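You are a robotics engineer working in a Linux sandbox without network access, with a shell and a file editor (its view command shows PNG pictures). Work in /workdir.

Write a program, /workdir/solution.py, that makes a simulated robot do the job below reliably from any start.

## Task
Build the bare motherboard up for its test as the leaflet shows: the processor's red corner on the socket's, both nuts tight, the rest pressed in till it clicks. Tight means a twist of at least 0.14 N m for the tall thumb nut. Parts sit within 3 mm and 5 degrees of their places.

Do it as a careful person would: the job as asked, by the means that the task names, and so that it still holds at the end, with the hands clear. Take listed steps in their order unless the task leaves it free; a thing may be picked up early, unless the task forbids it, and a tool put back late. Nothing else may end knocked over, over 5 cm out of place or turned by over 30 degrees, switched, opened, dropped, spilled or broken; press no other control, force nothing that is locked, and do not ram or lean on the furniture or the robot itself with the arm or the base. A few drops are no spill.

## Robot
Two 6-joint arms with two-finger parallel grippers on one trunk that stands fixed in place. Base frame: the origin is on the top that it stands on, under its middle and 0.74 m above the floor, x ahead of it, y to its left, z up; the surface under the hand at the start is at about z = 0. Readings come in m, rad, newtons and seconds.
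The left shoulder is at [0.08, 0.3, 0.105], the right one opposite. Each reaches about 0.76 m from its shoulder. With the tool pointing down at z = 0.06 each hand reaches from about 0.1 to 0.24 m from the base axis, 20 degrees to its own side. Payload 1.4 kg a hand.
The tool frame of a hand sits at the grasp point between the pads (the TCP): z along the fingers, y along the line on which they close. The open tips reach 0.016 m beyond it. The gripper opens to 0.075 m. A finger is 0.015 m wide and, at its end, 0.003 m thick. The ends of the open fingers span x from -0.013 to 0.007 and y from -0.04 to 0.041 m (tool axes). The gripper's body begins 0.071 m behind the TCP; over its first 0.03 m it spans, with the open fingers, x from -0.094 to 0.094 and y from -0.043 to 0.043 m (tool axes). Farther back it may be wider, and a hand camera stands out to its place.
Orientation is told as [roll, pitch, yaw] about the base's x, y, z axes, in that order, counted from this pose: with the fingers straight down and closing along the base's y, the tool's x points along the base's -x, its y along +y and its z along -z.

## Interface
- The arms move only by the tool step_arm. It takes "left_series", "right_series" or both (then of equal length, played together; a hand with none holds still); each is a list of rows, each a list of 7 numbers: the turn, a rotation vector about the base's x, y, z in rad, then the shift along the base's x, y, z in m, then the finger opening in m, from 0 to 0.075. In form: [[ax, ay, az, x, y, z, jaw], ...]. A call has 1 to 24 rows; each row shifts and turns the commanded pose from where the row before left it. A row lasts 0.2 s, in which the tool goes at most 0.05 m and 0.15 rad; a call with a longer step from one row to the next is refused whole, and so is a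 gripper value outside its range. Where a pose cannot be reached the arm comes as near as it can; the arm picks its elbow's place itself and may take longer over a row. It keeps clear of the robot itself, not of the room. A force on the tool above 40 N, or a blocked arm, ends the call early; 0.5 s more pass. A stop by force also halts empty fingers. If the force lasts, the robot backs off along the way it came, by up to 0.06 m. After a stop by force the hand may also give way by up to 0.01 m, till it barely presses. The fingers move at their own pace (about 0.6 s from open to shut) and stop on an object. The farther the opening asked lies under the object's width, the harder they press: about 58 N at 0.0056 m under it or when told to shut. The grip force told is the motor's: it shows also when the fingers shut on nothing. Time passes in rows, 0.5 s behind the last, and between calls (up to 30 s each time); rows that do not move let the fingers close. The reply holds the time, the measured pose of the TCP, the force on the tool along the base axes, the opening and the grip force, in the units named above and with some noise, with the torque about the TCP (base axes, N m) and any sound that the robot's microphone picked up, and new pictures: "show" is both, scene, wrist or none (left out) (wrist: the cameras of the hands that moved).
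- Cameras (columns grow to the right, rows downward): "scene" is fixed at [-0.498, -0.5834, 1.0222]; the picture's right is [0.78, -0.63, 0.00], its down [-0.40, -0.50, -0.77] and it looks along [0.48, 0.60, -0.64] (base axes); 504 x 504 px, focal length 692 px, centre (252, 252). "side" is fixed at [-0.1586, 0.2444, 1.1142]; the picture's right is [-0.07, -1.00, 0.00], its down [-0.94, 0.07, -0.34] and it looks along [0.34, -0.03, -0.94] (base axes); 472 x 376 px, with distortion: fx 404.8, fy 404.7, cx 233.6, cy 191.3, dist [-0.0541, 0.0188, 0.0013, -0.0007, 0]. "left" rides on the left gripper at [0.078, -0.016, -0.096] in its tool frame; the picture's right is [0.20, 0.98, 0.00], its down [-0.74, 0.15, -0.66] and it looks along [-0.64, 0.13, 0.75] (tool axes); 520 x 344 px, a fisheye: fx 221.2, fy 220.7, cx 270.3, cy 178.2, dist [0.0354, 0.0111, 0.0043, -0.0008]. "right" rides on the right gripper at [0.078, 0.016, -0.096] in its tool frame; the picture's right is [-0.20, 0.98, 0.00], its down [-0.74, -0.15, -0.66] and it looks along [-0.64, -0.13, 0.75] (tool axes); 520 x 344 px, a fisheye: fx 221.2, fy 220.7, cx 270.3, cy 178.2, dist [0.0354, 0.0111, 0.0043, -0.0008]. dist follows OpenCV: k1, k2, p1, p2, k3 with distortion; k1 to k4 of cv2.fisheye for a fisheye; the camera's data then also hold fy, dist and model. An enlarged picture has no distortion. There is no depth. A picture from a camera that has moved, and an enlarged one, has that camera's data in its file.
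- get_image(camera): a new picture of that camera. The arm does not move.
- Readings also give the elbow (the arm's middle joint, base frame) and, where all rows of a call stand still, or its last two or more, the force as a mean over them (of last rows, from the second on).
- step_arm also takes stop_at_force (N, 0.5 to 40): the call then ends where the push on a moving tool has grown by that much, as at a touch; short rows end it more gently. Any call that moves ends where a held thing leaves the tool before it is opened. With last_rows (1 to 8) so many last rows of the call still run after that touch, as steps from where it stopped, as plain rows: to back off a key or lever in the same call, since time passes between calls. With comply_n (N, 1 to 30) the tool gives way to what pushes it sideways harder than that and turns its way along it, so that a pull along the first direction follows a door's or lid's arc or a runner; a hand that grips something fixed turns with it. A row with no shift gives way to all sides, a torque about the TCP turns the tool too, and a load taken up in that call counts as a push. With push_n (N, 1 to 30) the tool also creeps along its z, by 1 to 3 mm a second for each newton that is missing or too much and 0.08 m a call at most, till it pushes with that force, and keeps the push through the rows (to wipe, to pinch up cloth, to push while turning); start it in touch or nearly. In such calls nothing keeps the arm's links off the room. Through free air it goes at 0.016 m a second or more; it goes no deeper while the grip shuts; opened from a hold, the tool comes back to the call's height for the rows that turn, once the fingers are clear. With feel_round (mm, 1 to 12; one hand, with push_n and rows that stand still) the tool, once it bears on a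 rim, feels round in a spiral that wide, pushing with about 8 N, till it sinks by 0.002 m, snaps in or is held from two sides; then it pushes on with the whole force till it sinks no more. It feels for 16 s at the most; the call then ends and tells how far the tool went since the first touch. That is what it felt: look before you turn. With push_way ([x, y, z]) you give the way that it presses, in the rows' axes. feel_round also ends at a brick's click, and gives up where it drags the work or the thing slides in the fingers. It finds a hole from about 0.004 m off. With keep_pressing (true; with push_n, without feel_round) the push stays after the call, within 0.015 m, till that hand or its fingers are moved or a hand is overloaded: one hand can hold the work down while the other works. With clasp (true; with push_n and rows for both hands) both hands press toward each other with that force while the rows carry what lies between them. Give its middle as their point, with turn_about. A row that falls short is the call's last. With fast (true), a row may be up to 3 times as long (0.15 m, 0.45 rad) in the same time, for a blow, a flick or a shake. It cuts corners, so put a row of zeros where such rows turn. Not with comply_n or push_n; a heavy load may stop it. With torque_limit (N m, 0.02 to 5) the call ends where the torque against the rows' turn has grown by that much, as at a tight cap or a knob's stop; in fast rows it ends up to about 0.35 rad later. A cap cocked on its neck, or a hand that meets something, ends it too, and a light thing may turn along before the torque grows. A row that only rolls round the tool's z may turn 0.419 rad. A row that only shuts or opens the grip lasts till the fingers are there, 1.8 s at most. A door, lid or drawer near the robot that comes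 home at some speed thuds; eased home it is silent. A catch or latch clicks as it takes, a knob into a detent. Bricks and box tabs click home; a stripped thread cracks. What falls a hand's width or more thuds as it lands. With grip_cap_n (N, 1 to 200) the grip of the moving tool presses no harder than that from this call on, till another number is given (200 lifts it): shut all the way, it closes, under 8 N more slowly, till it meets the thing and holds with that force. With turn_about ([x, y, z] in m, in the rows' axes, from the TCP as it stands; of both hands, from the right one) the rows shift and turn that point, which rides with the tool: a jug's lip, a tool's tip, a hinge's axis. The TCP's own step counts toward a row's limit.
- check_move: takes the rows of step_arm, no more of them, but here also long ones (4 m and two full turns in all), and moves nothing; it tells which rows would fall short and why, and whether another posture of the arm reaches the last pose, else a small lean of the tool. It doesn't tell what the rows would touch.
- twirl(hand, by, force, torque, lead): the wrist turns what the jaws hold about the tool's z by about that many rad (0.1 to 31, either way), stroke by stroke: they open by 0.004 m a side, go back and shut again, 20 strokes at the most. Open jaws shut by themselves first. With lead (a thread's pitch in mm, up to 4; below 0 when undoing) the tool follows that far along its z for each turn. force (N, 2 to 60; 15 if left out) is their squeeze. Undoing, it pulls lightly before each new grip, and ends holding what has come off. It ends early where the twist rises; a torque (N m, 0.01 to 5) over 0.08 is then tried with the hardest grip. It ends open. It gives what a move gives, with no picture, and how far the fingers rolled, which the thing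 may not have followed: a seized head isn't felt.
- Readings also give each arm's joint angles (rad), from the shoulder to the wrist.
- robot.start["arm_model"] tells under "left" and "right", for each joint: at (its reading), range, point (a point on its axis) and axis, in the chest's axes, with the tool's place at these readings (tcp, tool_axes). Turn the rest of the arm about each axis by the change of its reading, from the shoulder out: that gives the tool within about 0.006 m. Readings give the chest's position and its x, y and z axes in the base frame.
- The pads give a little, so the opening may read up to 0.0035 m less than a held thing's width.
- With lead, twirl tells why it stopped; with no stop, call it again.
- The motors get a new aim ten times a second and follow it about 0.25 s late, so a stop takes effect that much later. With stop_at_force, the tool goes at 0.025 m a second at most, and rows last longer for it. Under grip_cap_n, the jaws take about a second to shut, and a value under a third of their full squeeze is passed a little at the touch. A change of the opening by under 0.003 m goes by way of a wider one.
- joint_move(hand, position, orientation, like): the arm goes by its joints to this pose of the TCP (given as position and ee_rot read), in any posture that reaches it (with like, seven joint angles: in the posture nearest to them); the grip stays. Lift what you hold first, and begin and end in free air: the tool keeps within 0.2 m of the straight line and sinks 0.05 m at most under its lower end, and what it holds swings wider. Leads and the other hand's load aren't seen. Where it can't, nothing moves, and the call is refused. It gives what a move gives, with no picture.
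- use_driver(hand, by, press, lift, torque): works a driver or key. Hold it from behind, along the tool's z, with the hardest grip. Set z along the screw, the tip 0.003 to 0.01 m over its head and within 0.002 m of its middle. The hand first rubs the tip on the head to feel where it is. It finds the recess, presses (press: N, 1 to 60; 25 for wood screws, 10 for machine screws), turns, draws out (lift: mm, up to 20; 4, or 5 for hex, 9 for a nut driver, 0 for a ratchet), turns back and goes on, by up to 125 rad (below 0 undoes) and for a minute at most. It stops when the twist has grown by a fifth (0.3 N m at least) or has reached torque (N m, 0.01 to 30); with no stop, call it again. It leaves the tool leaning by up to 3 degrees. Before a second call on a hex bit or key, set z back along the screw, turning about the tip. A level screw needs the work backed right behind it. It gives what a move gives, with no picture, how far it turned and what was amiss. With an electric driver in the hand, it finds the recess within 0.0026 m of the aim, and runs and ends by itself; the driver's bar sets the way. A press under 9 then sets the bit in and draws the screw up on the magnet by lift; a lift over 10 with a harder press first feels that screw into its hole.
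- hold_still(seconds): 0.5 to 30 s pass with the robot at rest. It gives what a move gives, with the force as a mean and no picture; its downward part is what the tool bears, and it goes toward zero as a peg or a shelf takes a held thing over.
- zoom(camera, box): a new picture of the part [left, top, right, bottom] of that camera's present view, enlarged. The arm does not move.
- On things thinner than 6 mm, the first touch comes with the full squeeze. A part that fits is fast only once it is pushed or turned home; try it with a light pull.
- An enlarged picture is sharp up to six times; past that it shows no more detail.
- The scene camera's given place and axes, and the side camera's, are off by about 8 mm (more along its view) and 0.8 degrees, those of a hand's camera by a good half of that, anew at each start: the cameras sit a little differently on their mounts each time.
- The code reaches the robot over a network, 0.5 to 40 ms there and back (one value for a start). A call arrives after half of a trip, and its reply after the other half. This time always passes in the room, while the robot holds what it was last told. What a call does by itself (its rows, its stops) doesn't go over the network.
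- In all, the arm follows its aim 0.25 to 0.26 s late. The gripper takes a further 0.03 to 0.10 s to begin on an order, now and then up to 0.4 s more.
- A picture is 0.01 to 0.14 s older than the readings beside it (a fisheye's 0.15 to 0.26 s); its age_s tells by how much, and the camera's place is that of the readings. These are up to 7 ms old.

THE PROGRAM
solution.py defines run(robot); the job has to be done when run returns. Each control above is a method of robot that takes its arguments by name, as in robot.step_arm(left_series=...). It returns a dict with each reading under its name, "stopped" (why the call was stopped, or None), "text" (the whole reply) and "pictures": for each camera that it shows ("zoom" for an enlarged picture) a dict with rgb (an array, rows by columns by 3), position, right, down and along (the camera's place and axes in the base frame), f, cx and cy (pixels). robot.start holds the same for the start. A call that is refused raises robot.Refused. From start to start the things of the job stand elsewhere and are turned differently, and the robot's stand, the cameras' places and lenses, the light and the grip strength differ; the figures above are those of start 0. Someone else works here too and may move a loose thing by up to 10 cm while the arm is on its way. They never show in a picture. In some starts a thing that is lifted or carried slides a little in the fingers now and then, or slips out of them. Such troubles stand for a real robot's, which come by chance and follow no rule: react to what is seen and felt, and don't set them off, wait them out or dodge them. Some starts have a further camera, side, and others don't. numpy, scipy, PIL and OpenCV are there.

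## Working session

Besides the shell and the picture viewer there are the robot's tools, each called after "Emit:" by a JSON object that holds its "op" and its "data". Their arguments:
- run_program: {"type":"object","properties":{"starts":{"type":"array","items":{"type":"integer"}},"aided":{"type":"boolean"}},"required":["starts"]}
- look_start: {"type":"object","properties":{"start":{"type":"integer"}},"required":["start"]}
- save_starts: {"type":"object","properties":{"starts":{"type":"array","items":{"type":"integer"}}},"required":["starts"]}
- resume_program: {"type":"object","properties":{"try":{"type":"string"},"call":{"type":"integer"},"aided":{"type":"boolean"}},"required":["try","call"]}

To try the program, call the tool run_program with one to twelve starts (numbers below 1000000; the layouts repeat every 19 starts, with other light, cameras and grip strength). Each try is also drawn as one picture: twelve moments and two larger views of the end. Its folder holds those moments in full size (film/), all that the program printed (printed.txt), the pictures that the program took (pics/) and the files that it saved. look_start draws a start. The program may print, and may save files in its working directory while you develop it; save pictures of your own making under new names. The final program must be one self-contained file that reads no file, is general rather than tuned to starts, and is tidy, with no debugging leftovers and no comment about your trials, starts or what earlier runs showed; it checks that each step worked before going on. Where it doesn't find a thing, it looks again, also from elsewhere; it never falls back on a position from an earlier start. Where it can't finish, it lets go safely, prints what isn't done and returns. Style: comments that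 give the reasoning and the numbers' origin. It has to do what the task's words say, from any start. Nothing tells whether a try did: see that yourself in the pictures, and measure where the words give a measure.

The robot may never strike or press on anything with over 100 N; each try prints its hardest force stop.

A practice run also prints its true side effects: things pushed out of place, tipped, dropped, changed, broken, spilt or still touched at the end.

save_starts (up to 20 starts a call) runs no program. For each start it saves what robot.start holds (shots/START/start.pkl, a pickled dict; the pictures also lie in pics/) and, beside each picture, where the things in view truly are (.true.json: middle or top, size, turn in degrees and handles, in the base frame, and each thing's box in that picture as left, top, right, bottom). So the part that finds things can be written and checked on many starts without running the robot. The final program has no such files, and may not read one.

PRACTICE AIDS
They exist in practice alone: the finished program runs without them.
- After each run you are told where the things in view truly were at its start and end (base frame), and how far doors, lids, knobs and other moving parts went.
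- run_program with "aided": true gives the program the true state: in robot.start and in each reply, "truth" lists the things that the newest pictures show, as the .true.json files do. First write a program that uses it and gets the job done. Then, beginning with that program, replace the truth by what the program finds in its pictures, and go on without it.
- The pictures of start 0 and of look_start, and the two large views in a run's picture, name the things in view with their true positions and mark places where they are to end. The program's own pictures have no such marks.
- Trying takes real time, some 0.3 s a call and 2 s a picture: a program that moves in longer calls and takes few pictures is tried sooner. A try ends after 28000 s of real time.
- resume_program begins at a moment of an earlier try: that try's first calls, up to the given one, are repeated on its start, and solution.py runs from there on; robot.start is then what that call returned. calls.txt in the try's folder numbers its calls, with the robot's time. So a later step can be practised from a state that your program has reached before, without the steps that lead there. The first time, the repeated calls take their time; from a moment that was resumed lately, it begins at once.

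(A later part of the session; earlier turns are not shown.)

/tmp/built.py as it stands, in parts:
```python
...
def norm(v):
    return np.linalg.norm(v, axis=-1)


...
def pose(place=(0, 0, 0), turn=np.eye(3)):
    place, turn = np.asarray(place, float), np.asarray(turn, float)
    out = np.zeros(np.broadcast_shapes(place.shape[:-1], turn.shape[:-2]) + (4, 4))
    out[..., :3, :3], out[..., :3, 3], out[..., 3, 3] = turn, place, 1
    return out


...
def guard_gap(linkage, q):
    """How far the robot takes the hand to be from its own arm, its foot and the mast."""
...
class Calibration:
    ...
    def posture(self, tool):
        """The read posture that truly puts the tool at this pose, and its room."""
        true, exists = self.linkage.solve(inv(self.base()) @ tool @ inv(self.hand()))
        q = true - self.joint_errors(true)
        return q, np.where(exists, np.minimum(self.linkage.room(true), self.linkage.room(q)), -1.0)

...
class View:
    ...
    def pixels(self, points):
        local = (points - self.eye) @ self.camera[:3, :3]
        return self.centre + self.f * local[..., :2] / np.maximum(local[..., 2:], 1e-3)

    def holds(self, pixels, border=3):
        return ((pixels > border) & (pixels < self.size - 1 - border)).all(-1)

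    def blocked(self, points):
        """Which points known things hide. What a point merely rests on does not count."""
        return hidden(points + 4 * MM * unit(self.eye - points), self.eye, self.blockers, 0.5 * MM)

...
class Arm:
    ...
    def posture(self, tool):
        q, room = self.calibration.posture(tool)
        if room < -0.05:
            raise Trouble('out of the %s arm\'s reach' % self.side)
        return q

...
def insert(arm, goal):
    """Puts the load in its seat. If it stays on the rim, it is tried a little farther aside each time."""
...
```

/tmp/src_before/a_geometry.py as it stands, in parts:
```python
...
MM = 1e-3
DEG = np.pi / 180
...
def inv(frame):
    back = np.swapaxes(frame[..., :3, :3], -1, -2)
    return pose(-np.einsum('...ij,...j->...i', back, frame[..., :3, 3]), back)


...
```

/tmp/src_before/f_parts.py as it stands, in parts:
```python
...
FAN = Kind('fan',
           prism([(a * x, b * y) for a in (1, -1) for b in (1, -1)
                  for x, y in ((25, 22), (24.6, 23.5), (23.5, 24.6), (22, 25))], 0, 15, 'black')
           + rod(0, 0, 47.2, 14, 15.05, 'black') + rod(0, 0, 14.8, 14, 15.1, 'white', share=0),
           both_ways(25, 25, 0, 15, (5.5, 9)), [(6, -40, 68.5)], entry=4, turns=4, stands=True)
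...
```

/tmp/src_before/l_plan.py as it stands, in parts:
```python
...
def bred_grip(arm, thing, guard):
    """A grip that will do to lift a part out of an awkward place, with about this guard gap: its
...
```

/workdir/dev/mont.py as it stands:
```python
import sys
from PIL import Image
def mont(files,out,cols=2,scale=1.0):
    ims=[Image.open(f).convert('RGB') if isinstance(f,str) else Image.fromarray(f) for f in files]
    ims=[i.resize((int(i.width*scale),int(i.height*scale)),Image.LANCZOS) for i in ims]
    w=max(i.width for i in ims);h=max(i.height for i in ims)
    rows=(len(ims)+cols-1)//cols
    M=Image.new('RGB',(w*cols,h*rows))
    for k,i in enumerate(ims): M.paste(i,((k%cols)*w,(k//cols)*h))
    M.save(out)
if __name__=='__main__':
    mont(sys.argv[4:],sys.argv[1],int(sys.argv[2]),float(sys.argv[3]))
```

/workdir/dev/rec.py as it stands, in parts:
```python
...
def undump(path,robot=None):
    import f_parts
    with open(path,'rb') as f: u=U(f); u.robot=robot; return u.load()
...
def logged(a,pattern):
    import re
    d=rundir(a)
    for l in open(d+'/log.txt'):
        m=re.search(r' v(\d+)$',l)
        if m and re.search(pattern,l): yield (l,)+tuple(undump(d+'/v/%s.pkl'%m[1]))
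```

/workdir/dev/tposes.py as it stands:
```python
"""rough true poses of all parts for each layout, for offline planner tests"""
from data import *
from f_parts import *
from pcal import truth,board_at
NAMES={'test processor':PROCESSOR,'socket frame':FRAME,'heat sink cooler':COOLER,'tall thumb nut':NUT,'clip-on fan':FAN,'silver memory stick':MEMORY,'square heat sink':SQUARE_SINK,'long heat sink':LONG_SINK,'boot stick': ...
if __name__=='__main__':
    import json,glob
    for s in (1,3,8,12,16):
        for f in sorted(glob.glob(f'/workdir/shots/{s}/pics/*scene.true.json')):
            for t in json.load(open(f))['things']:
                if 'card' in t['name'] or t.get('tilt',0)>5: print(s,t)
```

```bash
cd /workdir; grep -n "button\|survey" runs/022_start35/log.txt | cut -c1-190 | head -90; cat dev/mv.py | head -30; cat dev/rec.py
```

```text
26:#89 t131 c9 survey left 61 76 265.4 v21
27:#92 t135 c9 survey left 57 88 283.7 v22
28:#95 t139 c9 survey left 58 89 287.2 v23
29:#98 t142 c9 survey left 44 73 351.7 v24
30:#101 t146 c10 survey left 47 49 251.9 v25
31:#104 t151 c10 survey left 44 67 332.8 v26
32:#107 t154 c10 survey left 44 100 368.7 v27
33:#110 t157 c10 survey left 20 62 402.9 v28
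34:#113 t161 c10 survey left 19 89 384.3 v29
35:#116 t163 c10 survey left 16 73 317.1 v30
36:#120 t170 c12 survey right 61 79 273.3 v31
37:#123 t173 c12 survey right 57 104 314.1 v32
38:#127 t178 c12 survey right 53 93 314.5 v33
39:#132 t186 c12 survey right 28 44 257.4 v34
40:#136 t188 c12 survey right 29 29 327.0 v35
41:#139 t192 c13 survey right 31 72 329.6 v36
42:#142 t196 c13 survey right 33 95 304.7 v37
43:#145 t199 c13 survey right 40 86 307.8 v38
44:#148 t203 c13 survey right 35 47 242.0 v39
59:#148 t203 c40 found start button 0.65 -0.02 at [-161  367   14]
60:#152 t235 c41 survey left 61 53 249.7 v40
61:#155 t238 c41 survey left 60 108 304.4 v41
62:#158 t243 c41 survey left 55 87 318.3 v42
63:#161 t246 c41 survey left 53 82 300.4 v43
64:#164 t249 c41 survey left 41 87 287.2 v44
65:#167 t255 c41 survey left 29 62 419.1 v45
66:#170 t258 c42 survey left 18 95 325.4 v46
67:#173 t261 c42 survey left 22 60 375.6 v47
68:#176 t264 c42 survey left 12 63 387.7 v48
69:#179 t269 c42 survey left 26 67 302.4 v49
70:#183 t275 c43 survey right 61 57 263.0 v50
71:#186 t278 c43 survey right 57 80 277.8 v51
72:#189 t281 c43 survey right 42 44 242.0 v52
73:#192 t285 c44 survey right 53 75 282.7 v53
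74:#195 t291 c44 survey right 37 78 318.0 v54
75:#198 t294 c44 survey right 24 93 323.1 v55
76:#201 t298 c44 survey right 21 42 336.4 v56
77:#204 t302 c44 survey right 14 61 361.2 v57
78:#207 t305 c44 survey right 30 35 242.0 v58
79:#210 t309 c44 survey right 30 43 242.0 v59
80:#215 t316 c44 survey right 30 57 287.5 v60
284:#1232 t1569 c110 STEP 19 fitting the start button
285:#1238 t1580 c112 inspect start button 0.4 -0.26 err [-321.7  335.   -18.4] v131
286:#1238 t1580 c112 inspect start button 0.4 -0.26 err [-321.7  335.   -18.4] v132
287:#1242 t1587 c112 survey left 54 45 286.2 v133
288:#1246 t1590 c112 survey left 50 39 242.0 v134
289:#1249 t1593 c113 survey left 50 39 242.0 v135
290:#1249 t1593 c116 found start button 0.67 -0.06 at [ 63 342  17]
291:#1255 t1603 c117 inspect start button 0.4 -0.51 err [-103.7  313.7   -7.6] v136
292:#1255 t1603 c117 inspect start button 0.4 -0.51 err [-103.7  313.7   -7.6] v137
293:#1259 t1609 c118 survey left 61 53 242.0 v138
294:#1262 t1612 c118 survey left 60 98 277.7 v139
295:#1265 t1616 c118 survey left 61 96 293.1 v140
296:#1268 t1619 c118 survey left 51 91 310.5 v141
297:#1271 t1622 c118 survey left 25 93 345.2 v142
298:#1274 t1626 c118 survey left 42 71 286.2 v143
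299:#1277 t1630 c119 survey left 38 84 270.9 v144
300:#1281 t1637 c119 survey left 27 41 242.0 v145
301:#1285 t1640 c119 survey left 23 53 321.8 v146
302:#1288 t1646 c119 survey left 38 82 281.4 v147
303:#1292 t1653 c120 survey right 61 72 264.2 v148
304:#1295 t1656 c121 survey right 57 83 242.0 v149
305:#1298 t1659 c121 survey right 44 59 371.0 v150
306:#1301 t1664 c121 survey right 45 56 252.0 v151
307:#1304 t1669 c121 survey right 42 61 242.0 v152
308:#1307 t1672 c121 survey right 29 86 301.9 v153
309:#1310 t1675 c121 survey right 15 72 369.6 v154
310:#1313 t1679 c121 survey right 12 56 479.1 v155
311:#1316 t1681 c121 survey right 9 55 439.1 v156
312:#1319 t1684 c122 survey right 16 88 304.1 v157
313:#1323 t1689 c122 survey right 17 24 311.5 v158
314:#1323 t1689 c127 found start button 0.66 -0.05 at [-153  360   11]
315:#1334 t1715 c130 inspect start button 0.44 -0.31 err [-323.1  332.   -20.2] v159
316:#1334 t1715 c130 inspect start button 0.44 -0.31 err [-323.1  332.   -20.2] v160
317:#1334 t1715 c130 inspect start button 0.44 -0.31 err [-323.1  332.   -20.2] v161
318:#1338 t1721 c130 survey left 61 74 266.5 v162
319:#1341 t1724 c130 survey left 57 93 279.2 v163
320:#1344 t1728 c130 survey left 42 69 327.6 v164
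321:#1347 t1731 c130 survey left 52 98 315.1 v165
322:#1352 t1739 c130 survey left 46 65 242.0 v166
323:#1355 t1742 c130 survey left 48 59 370.2 v167
324:#1359 t1750 c131 survey left 51 100 300.4 v168
325:#1362 t1755 c131 survey left 15 99 367.1 v169
326:#1365 t1758 c131 survey left 38 83 334.2 v170
327:#1369 t1764 c132 survey right 61 97 327.0 v171
328:#1372 t1768 c132 survey right 57 77 262.0 v172
329:#1375 t1773 c132 survey right 45 76 242.0 v173
330:#1378 t1778 c132 survey right 46 73 341.9 v174
331:#1381 t1781 c133 survey right 33 84 302.8 v175
332:#1384 t1784 c133 survey right 25 95 383.7 v176
import sys; sys.path.insert(0,'/workdir/dev')
from mont import mont
# usage: mv.py cols scale run:n,n,n run:n-m
cols,scale=int(sys.argv[1]),float(sys.argv[2]); F=[]
import glob
for a in sys.argv[3:]:
    r,ns=a.split(':'); x,y=r.split('_'); d=glob.glob('/workdir/runs/%03d_*start%s'%(int(x),y))+glob.glob('/workdir/runs/%03d_*start%s_*'%(int(x),y))
    for n in ns.split(','):
        k=[int(i) for i in n.split('-')]; F+=['%s/v/%d.jpg'%(d[0],i) for i in range(k[0],k[-1]+1)]
mont(F,'/tmp/m.png',cols,scale)
"""dev harness: logging robot wrapper + checkpoints"""
import sys,os,pickle,time,glob,traceback; sys.path.insert(0,'/workdir/src'); sys.path.insert(0,'/workdir/dev')
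import numpy as np, cv2
np.set_printoptions(precision=1,suppress=True,linewidth=170)
SKIP=('time_s','left_','right_','chest ','left joints allow','right joints allow','truth','stops so far')
class Rec:
    def __init__(s,robot): s._r=robot; s.start=robot.start; s.Refused=robot.Refused; s.n=0; s.f=open('log.txt','w',buffering=1); s.t=0; s.last=robot.start; s.nv=0; s.t0=time.time(); os.makedirs('v',exist_ok=True); s.all=open('replies.pkl','wb')
    def __getattr__(s,name):
        fn=getattr(s._r,name)
        def call(**kw):
            if 'watch' in vars(s): s.watch()
            try: r=fn(**kw)
            except s.Refused as e: s.log('REFUSED',name,e); raise
            s.n+=1
            if 'time_s' in r: s.t=r['time_s']; s.last=r
            if 'truth' in r and r['truth']: s.truth=r['truth']
            pickle.dump((name,kw,{k:v for k,v in r.items() if k!='pictures'}),s.all); s.all.flush()
            extra=[l for l in (r.get('text') or '').split('\n') if l and not l.startswith(SKIP)] if name not in('zoom','get_image') and 'every row is in reach' not in r['text'] else []
            if extra or r.get('stopped'): s.log('  >',name,{k:v for k,v in kw.items() if 'series' not in k},' | '.join(extra))
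            return r
        return call
    def log(s,*a,view=None,thing=None,at=None):
        if at is not None and at[1] is not None:
            from tposes import NAMES
            th,F=at; thing=(th.shape,F); m=F[:3,:3]@th.shape.middle+F[:3,3]
            c=[(m-np.array(t['centre'])+s.origin)*1e3 for t in getattr(s,'truth',[]) if NAMES.get(t['name']) is th.kind]
            a=a+(('err',min(c,key=np.linalg.norm)) if c and a[0]!='found' else ('at',(m*1e3).astype(int)))
        if view is not None:
            s.nv+=1; a=a+('v%d'%s.nv,)
            im=((view.rgb/255)**.7*255).astype(np.uint8)
            if thing is not None:
                for u in view.edges_of(thing[0],thing[1],400)[1]:
                    u=np.round(u).astype(int); im[u[1]:u[1]+2,u[0]:u[0]+2]=(255,0,255)
            cv2.imwrite('v/%d.jpg'%s.nv,im[...,::-1],[1,90]); dump((view,thing),'v/%d.pkl'%s.nv)
        print('#%d t%.0f c%.0f'%(s.n,s.t,time.process_time()),*[round(float(x),2) if isinstance(x,(float,np.floating)) else ([round(float(y),2) for y in x] if isinstance(x,list) and x and isinstance(x[0],float) else x) for x in a],file=s.f)
def _named():
    m=sys.modules.get('f_parts'); d={}
    for k,v in vars(m).items():
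        if type(v).__name__ in('Shape','Kind') and k.isupper():
            d[k]=v
            if type(v).__name__=='Kind': d[k+'.shape']=v.shape
    return d
class P(pickle.Pickler):
    def persistent_id(s,o):
        if isinstance(o,Rec): return 'robot'
        if getattr(o,'__func__',None) is Rec.log: return 'log'
        if type(o).__name__=='View': return ('view',dict(rgb=o.rgb,f=o.f,cx=o.centre[0]+.5,cy=o.centre[1]+.5),o.camera,o.doubt,o.blockers)
        if id(o) in s.ids: return s.ids[id(o)]
        if type(o).__name__=='Shape' and len(o.solids)==4 and abs(o.corners[:,2].max()-.016)<1e-9: return ('fingers',round((o.solids[0].corners[0,1]*1e3+.16)*4)/2)
def dump(o,path):
    with open(path,'wb') as f: p=P(f); p.ids={id(v):k for k,v in _named().items()}; p.dump(o)
class U(pickle.Unpickler):
    def persistent_load(s,k):
        if k=='robot': return s.robot
        if k=='log': return s.robot.log if s.robot else (lambda *a,**k:print(*a))
        if k[0]=='view': import h_edges; return h_edges.View(*k[1:])
        if k[0]=='fingers': return sys.modules['f_parts'].finger_shape(k[1])
        return _named()[k]
def undump(path,robot=None):
    import f_parts
    with open(path,'rb') as f: u=U(f); u.robot=robot; return u.load()
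def rundir(a):
    x,y=a.split('_'); return (glob.glob('/workdir/runs/%03d_*start%s'%(int(x),y))+glob.glob('/workdir/runs/%03d_*start%s_*'%(int(x),y)))[0]
def replies(a):
    out=[]
    with open(rundir(a)+'/replies.pkl','rb') as f:
        while True:
            try: out.append(pickle.load(f))
            except EOFError: return out
def logged(a,pattern):
    import re
    d=rundir(a)
    for l in open(d+'/log.txt'):
        m=re.search(r' v(\d+)$',l)
        if m and re.search(pattern,l): yield (l,)+tuple(undump(d+'/v/%s.pkl'%m[1]))
```

```bash
cd /workdir; awk '/STEP 15/{f=1} f' runs/022_start46/log.txt | cut -c1-190 | head -40; cat dev/tplan.py | head -40
```

```text
#1180 t1524 c104 STEP 15 fitting the fan
#1186 t1534 c107 inspect fan 0.87 0.5 err [-1.5  0.6 -1.5] v91
#1186 t1534 c107 inspect fan 0.87 0.5 err [-1.5  0.6 -1.5] v92
#1187 t1534 c112   > check_move {} right hand would fall short: row 10, 11, 12, 13, 14, 15, 16, 18, 20, 22, 23 (row 10: the arm would meet the other arm; short by 0.007 m and 0.052 rad; no c
#1187 t1534 c112 refused 1 324
#1188 t1534 c112   > check_move {} right hand would fall short: row 10, 11, 12, 13, 14, 15, 16, 18, 20, 22 (row 10: the arm would meet the other arm; short by 0.007 m and 0.052 rad; no clear
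#1188 t1534 c112 refused 1 326
#1189 t1534 c112   > check_move {} right hand would fall short: row 4, 5, 6, 7, 8, 9, 10, 11, 12 (row 4: the arm would meet the other arm; short by 0.015 m and 0.105 rad; no clear posture re
#1189 t1534 c112 refused 1 338
#1190 t1534 c112   > check_move {} right hand would fall short: row 4, 5, 6, 7, 8, 9, 10, 11, 12 (row 4: the arm would meet the other arm; short by 0.016 m and 0.105 rad; no clear posture re
#1190 t1534 c112 refused 1 336
#1190 t1534 c112 plan fan 6.55 [('pick', 'right', 350), ('hand', 'left', 272)]
#1194 t1551 c113 take fan 0.19 [-1.9 -0.2  8.2 -1.6 -0.9  0.1] 11.0 err [41.9 82.7  5.5] v93
#1194 t1551 c113 TROUBLE fitting the fan it is not where it was seen
#1202 t1563 c113 inspect fan 0.98 0.15 err [-0.3 -2.4 -0.6] v94
#1202 t1563 c113 inspect fan 0.98 0.15 err [-0.3 -2.4 -0.6] v95
#1202 t1563 c116 NO PLAN [0 0] [96 88]
#1202 t1563 c118 rough inf left
#1203 t1563 c119   > check_move {} right hand would fall short: row 17, 18 (row 17: the arm would meet the robot's body; short by 0.005 m and 0.0 rad; no clear posture reaches the last pose 
#1204 t1563 c119   > check_move {} right hand would fall short: row 15, 16, 17, 18 (row 15: the arm would meet the robot's body; short by 0.003 m and 0.0 rad; no clear posture reaches the la
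#1205 t1563 c119   > check_move {} right hand would fall short: row 16, 17, 18 (row 16: the arm would meet the robot's body; short by 0.009 m and 0.0 rad; no clear posture reaches the last p
#1206 t1563 c119   > check_move {} right hand would fall short: row 15, 16, 17, 18 (row 15: the arm would meet the robot's body; short by 0.012 m and 0.017 rad; no clear posture reaches the 
#1207 t1563 c119   > check_move {} right hand would fall short: row 15, 16, 17, 18 (row 15: the arm would meet the robot's body; short by 0.01 m and 0.0 rad; no clear posture reaches the las
#1208 t1563 c119   > check_move {} right hand would fall short: row 16, 17, 18, 19 (row 16: the arm would meet the robot's body; short by 0.011 m and 0.0 rad; no clear posture reaches the la
#1209 t1563 c120   > check_move {} right hand would fall short: row 18 (row 18: the arm would meet the robot's body; short by 0.016 m and 0.0 rad; no clear posture reaches the last pose from
#1210 t1563 c120   > check_move {} right hand would fall short: row 17, 18 (row 17: the arm would meet the robot's body; short by 0.008 m and 0.0 rad; no clear posture reaches the last pose 
#1211 t1563 c120   > check_move {} right hand would fall short: row 17, 18 (row 17: the arm would meet the robot's body; short by 0.007 m and 0.0 rad; no clear posture reaches the last pose 
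#1212 t1563 c120   > check_move {} right hand would fall short: row 15, 16, 17, 18 (row 15: the arm would meet the robot's body; short by 0.006 m and 0.0 rad; no clear posture reaches the la
#1213 t1563 c120   > check_move {} right hand would fall short: row 15, 16, 17, 18 (row 15: the arm would meet the robot's body; short by 0.008 m and 0.0 rad; no clear posture reaches the la
#1214 t1563 c120   > check_move {} right hand would fall short: row 15, 16, 17, 18 (row 15: the arm would meet the robot's body; short by 0.01 m and 0.0 rad; no clear posture reaches the las
#1215 t1563 c120   > check_move {} right hand would fall short: row 17, 18 (row 17: the arm would meet the robot's body; short by 0.007 m and 0.0 rad; no clear posture reaches the last pose 
#1216 t1563 c120   > check_move {} right hand would fall short: row 16, 17, 18 (row 16: the arm would meet the robot's body; short by 0.005 m and 0.0 rad; no clear posture reaches the last p
#1217 t1563 c120   > check_move {} right hand would fall short: row 15, 16, 17, 18 (row 15: the arm would meet the robot's body; short by 0.008 m and 0.0 rad; no clear posture reaches the la
#1218 t1563 c120   > check_move {} right hand would fall short: row 15, 16, 17, 18 (row 15: the arm would meet the robot's body; short by 0.006 m and 0.0 rad; no clear posture reaches the la
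#1219 t1563 c120   > check_move {} right hand would fall short: row 15, 16, 17, 18 (row 15: the arm would meet the robot's body; short by 0.012 m and 0.0 rad; no clear posture reaches the la
#1220 t1563 c120   > check_move {} right hand would fall short: row 18 (row 18: the arm would meet the robot's body; short by 0.015 m and 0.0 rad; no clear posture reaches the last pose from
#1221 t1563 c120   > check_move {} right hand would fall short: row 18 (row 18: the arm would meet the robot's body; short by 0.015 m and 0.0 rad; no clear posture reaches the last pose from
#1222 t1563 c120   > check_move {} right hand would fall short: row 16, 17, 18 (row 16: the arm would meet the robot's body; short by 0.003 m and 0.0 rad; no clear posture reaches the last p
#1223 t1563 c120   > check_move {} right hand would fall short: row 17, 18 (row 17: the arm would meet the robot's body; short by 0.007 m and 0.0 rad; no clear posture reaches the last pose 
#1224 t1563 c120   > check_move {} right hand would fall short: row 17, 18 (row 17: the arm would meet the robot's body; short by 0.005 m and 0.0 rad; no clear posture reaches the last pose 
"""planning costs of all parts in a layout"""
import sys,os; sys.path.insert(0,'/workdir/dev')
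from main import *
from fake import Fake
from tposes import NAMES
from cal_parts import hyps
from pcal import truth
def bench(st):
    F=Fake(st); b=Bench(F); b.out=[]; b.log=lambda *a,**k:b.out.append(a); b.base=pose(-board_at(st)); b.unseen=[]
    for a in b.arms:
        a.calibration.told_base=b.base; a.calibration.values=a.calibration.values*0; a.q=a.RESTING; a.aim=a.linkage.tool(a.q); a.tool=a.calibration.tool(a.q)
    f='/workdir/dev/views%d.pkl'%st
    T=[(K,F) for K,F,q,t in undump(f)[2]] if os.path.exists(f) else [(NAMES[t['name']],pose(t['at']-hyps(t)[0][0]@NAMES[t['name']].shape.middle,hyps(t)[0][0])) for t in truth(st) if t['name'] in NAMES]
    ck=sorted(glob.glob('/workdir/runs/*_start%d/ck_4_*.pkl'%st))
    if ck and not os.path.exists(f): T=[(t.kind,t.pose) for t in undump(ck[-1]).things if t.pose is not None]
    for th in b.things:
        k=next((k for k,x in enumerate(T) if x[0] is th.kind),None)
        if k is not None: th.pose=T.pop(k)[1]; th.doubt=spread(.01,.001)
    return b
if __name__=='__main__':
  for st in map(int,sys.argv[1:]):
    b=bench(st); o=[]
    for K in KINDS:
        for th,seat in zip([t for t in b.things if t.kind is K],K.seats):
            if th.pose is None: o.append(K.name[:4]+' ?'); continue
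            try: c=plan_grips(b,th,seat); o.append('%s %.1f%s'%(K.name[:4],b.out[-1][2],''.join(s.how[0] for s in c[1:-1]))) if b.out[-1][2]>3 else 0
            except Trouble: o.append('%s NONE%s%s'%(K.name[:4],b.out[-1][1],(th.middle*1e3).astype(int)))
            th.pose=seat
    print(st,'; '.join(o))
```

```bash
cd /workdir; cat > dev/t35.py <<'E'
import sys; sys.path.insert(0,'/workdir/dev')
from main import *
P=np.array([.164,.029,.025]); ims=[]
for l,v,th in logged('22_35','survey'):
    u=v.pixels(P)
    if v.holds(u,10):
        d=norm(P-v.eye); 
        s=int(.05*v.f/d); im=cv2.getRectSubPix(v.rgb,(2*s,2*s),tuple(map(float,u))); im=cv2.resize(im,(160,160),interpolation=cv2.INTER_CUBIC)
        cv2.putText(im,l.split()[-1]+' %.1f %d'%(d/v.f*1e3,v.blocked(P[None])[0]),(0,12),0,.45,(255,0,0)); ims.append(im)
    if len(ims)==24: break
ims+=[0*ims[0]]*(-len(ims)%8)
cv2.imwrite('/tmp/m.png',np.vstack([np.hstack(ims[k:k+8]) for k in range(0,len(ims),8)])[...,::-1])
E
python3 dev/t35.py; cp /tmp/m.png /tmp/m35.png; python3 dev/mv.py 2 1 22_46:94,95; grep -o "short by [0-9.]* m" runs/022_start46/log.txt | sort | uniq -c | head -30; grep "rough\|TROUBLE" runs/022_start46/log.txt | head -24
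```

```text
     88 short by 0.003 m
     81 short by 0.004 m
    116 short by 0.005 m
    113 short by 0.006 m
     85 short by 0.007 m
     84 short by 0.008 m
     73 short by 0.009 m
     88 short by 0.01 m
    119 short by 0.011 m
    102 short by 0.012 m
     52 short by 0.013 m
     30 short by 0.014 m
     12 short by 0.015 m
      4 short by 0.016 m
#202 t298 c59 rough 4.05 left 80 1.55 4.5 [ 0.4 -0.5 -0.2 -0.6  0.9 -1.   0. ] 1.17 10.29
#202 t298 c61 rough inf right
#1194 t1551 c113 TROUBLE fitting the fan it is not where it was seen
#1202 t1563 c118 rough inf left
#1243 t1563 c121 rough inf right
#1243 t1563 c123 rough inf left
#1277 t1563 c125 rough inf right
#1277 t1563 c127 rough inf left
#1317 t1563 c130 rough inf right
#1317 t1563 c132 rough inf left
#1353 t1563 c134 rough inf right
#1353 t1563 c137 rough inf left
#1389 t1563 c139 rough inf right
#1389 t1563 c139 TROUBLE fitting the fan no hand gets at it
#1398 t1603 c146 rough inf left
#1416 t1603 c148 rough inf right
#1416 t1603 c150 rough inf left
#1449 t1603 c153 rough inf right
#1449 t1603 c155 rough inf left
#1482 t1603 c158 rough inf right
#1482 t1603 c160 rough inf left
#1512 t1603 c163 rough inf right
#1512 t1603 c165 rough inf left
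#1542 t1603 c167 rough inf right
```

View /tmp/m35.png

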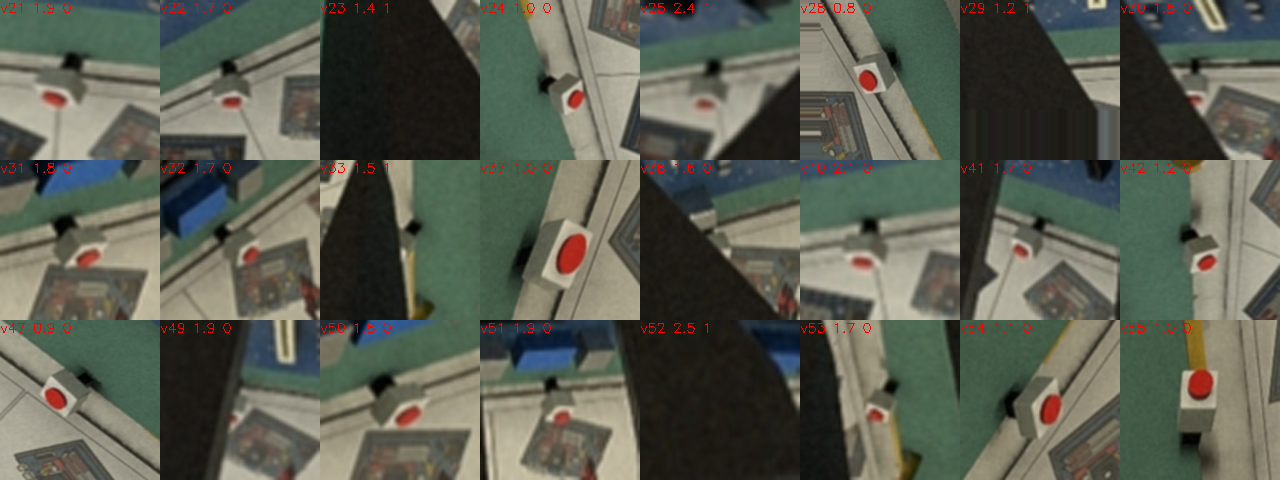

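View /tmp/m.png

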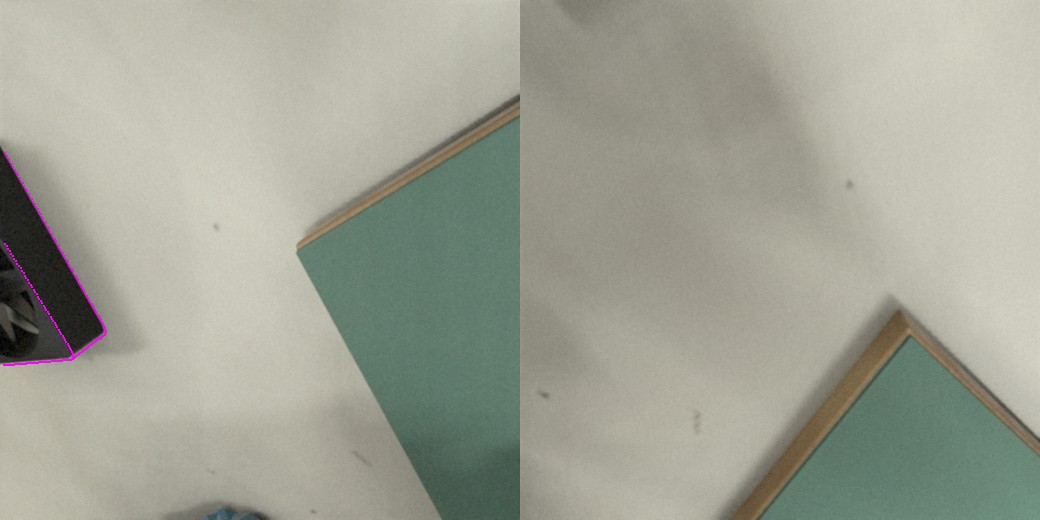

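```bash
cd /workdir; cat > dev/t46.py <<'E'
import sys; sys.path.insert(0,'/workdir/dev')
from main import *
import l_plan
from fake import Fake
b=undump('/workdir/runs/022_start46/ck_15_1180.pkl'); th=[t for t in b.things if t.kind is FAN][0]
for l,v,t in logged('22_46','inspect fan'): F=t[1]
th.pose=F; print('fan base',(inv(b.base)@F)[:3,3]/MM,(inv(b.base)@F)[:3,:3],'foot',b.arms[1].linkage.foot/MM, FAN.shape.half/MM)
arm=b.arms[1]
l_plan.permitted=lambda *a:True
for g in (10,40,80):
    c,a,tool,op=l_plan.bred_grip(arm,th,g*MM); T=inv(b.base)@th.pose@tool; q=arm.calibration.posture(th.pose@tool)[0]
    print(g,T[:3,3]/MM,'z',T[:3,2]*100,'x',T[:3,0]*100,op/MM,q/DEG,guard_gap(arm.linkage,q)/MM, arm.linkage.tool(q)[:3,3]/MM)
print(arm.linkage.low/DEG,arm.linkage.high/DEG)
E
python3 dev/t46.py; sed -n 1,168p src/f_parts.py | grep -n "grips" -A32 | sed -n 1,60p; grep -n "FAN" -B1 -A8 src/f_parts.py | head -50
```

```text
fan base [ 138.3 -369.2    0.6] [[ 0.3 -1.  -0. ]
 [ 1.   0.3  0. ]
 [-0.  -0.   1. ]] foot [  59.9 -300.   105. ] [25.  25.   7.5]
rough 11.396269759680369 right 283 0.7091834694147106 6.0 [ 0.3 -1.  -0.8  0.1  0.4  0.6 -0.3] 7.803153214032234 0.9318298051593683
10 [ 133.7 -391.7   21.4] z [  4.   53.6 -84.3] x [-13.   83.9  52.8] 61.25126985612243 [-73.1  10.4 119.2  79.3 -11.6   1.6] 7.734267638748803 [ 124.7 -394.1   18.2]
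rough 26.73156028417335 right 287 0.5347486525731728 7.5 [ 0.4 -0.2 -0.7 -1.   0.3 -0.8 -0.6] 23.372081252872896 0.28362265617029936
40 [ 134.8 -390.    18.3] z [ -4.8  45.1 -89.1] x [-8.8 88.7 45.4] 59.34128035189103 [-68.5   6.  121.3  77.1  -7.3   8.7] 6.606685622282355 [ 126.1 -392.5   15.8]
rough 47.055869350071546 right 299 0.5851814015358711 12.0 [ 0.2  1.  -0.7 -1.   0.8 -0.1 -0.2] 44.10018281457034 -0.4948338609093751
80 [ 135.4 -388.2   18.4] z [ -2.2  43.2 -90.2] x [-8.5 89.8 43.2] 61.88417864923923 [-69.    3.9 122.6  76.2  -8.    8.6] 6.040889272517429 [ 126.8 -390.9   16. ]
[-148.   -88.    14.3  -74.2  -80.2 -118. ] [173.  118.  161.2 101.8  80.2 118. ]
48:    def grips(self):
49:        """Tool poses, widths and costs of the grips in which only the pads touch the part."""
50-        tools, widths, costs = map(np.array, zip(*itertools.chain(*self.pinches)))
51-        part = [(self.shape, np.eye(4))]
52-        # Opened by 2 mm a side, all of the hand should be that far from the part.
53-        gap = clearance(hand_centres(tools, widths + 4 * MM), HAND_RADII, part, 2 * MM) / MM
54-        lever = norm(np.cross((tools @ PAD)[:, :3, 3] - self.shape.middle, tools[:, :3, 1]))
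55-        costs = costs + lever / 0.1 + 0.5 * (2 - gap)
56-        return tools[gap > 0.5], widths[gap > 0.5], costs[gap > 0.5]
57-
58-
59-def heat_sink(length, width, height, fins, colour):
60-    solids = block(0, 0, length, width, 0, 4, colour)
61-    for k, y in enumerate(np.linspace(0.55 - width / 2, width / 2 - 0.55, fins)):
62-        solids += block(0, y, length, 1.1, 4, height, colour, share=0.15 if 0 < k < fins - 1 else 1)
63-    return solids
64-
65-
66-def socket_frame():
67-    solids = rim(0, 0, 45.3, 45.3, 6.55, 6.5, 9, 'red')
68-    for way in (1, -1):
69-        solids += box(-26, 26, 22.65 * way, 52 * way, 0, 9, 'red')
70-        solids += box(22.65 * way, 26 * way, -22.65, 22.65, 0, 9, 'red')
71-        solids += rod(0, 44 * way, 4.8, -0.05, 9.05, 'black')
72-    return solids
73-
74-
75-def card(tongue, left, right, top, colour):
76-    return (block(0, 0, tongue, 3, 0, 8, 'gold') + box(left, right, -0.8, 0.8, 8, top, colour)
77-            + box(right, right + 1, -8, 8, 8, top + 4, 'metal'))
78-
79-
80-def both_ways(half_x, half_y, z0, z1, depths, costs=(0, 0)):
81-    return [pinch(axis, (-half_x, -half_y, z0), (half_x, half_y, z1), depths, cost)
115-           entry=5, turns=12, clicks=False)
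116:FAN = Kind('fan',
117-           prism([(a * x, b * y) for a in (1, -1) for b in (1, -1)
118-                  for x, y in ((25, 22), (24.6, 23.5), (23.5, 24.6), (22, 25))], 0, 15, 'black')
119-           + rod(0, 0, 47.2, 14, 15.05, 'black') + rod(0, 0, 14.8, 14, 15.1, 'white', share=0),
120-           both_ways(25, 25, 0, 15, (5.5, 9)), [(6, -40, 68.5)], entry=4, turns=4, stands=True)
121-MEMORY = Kind('memory stick',
122-              block(0, 0, 1.6, 133, 0, 8.5, 'green') + block(0, 0, 5.2, 133, 8.5, 34, 'metal')
123-              + box(-2.65, 2.65, -60.3, -8.4, 14.5, 27.3, 'red')
124-              + box(-2.5, 2.5, -66, -47.3, 33, 34.05, 'red'),
--
166-# The leaflet's steps 2 to 10, in their order.
167:KINDS = [LONG_SINK, SQUARE_SINK, PROCESSOR, FRAME, COOLER, NUT, FAN, MEMORY, BOOT_STICK, BUTTON,
168-         BUZZER, GRAPHICS_CARD, NETWORK_CARD]
```

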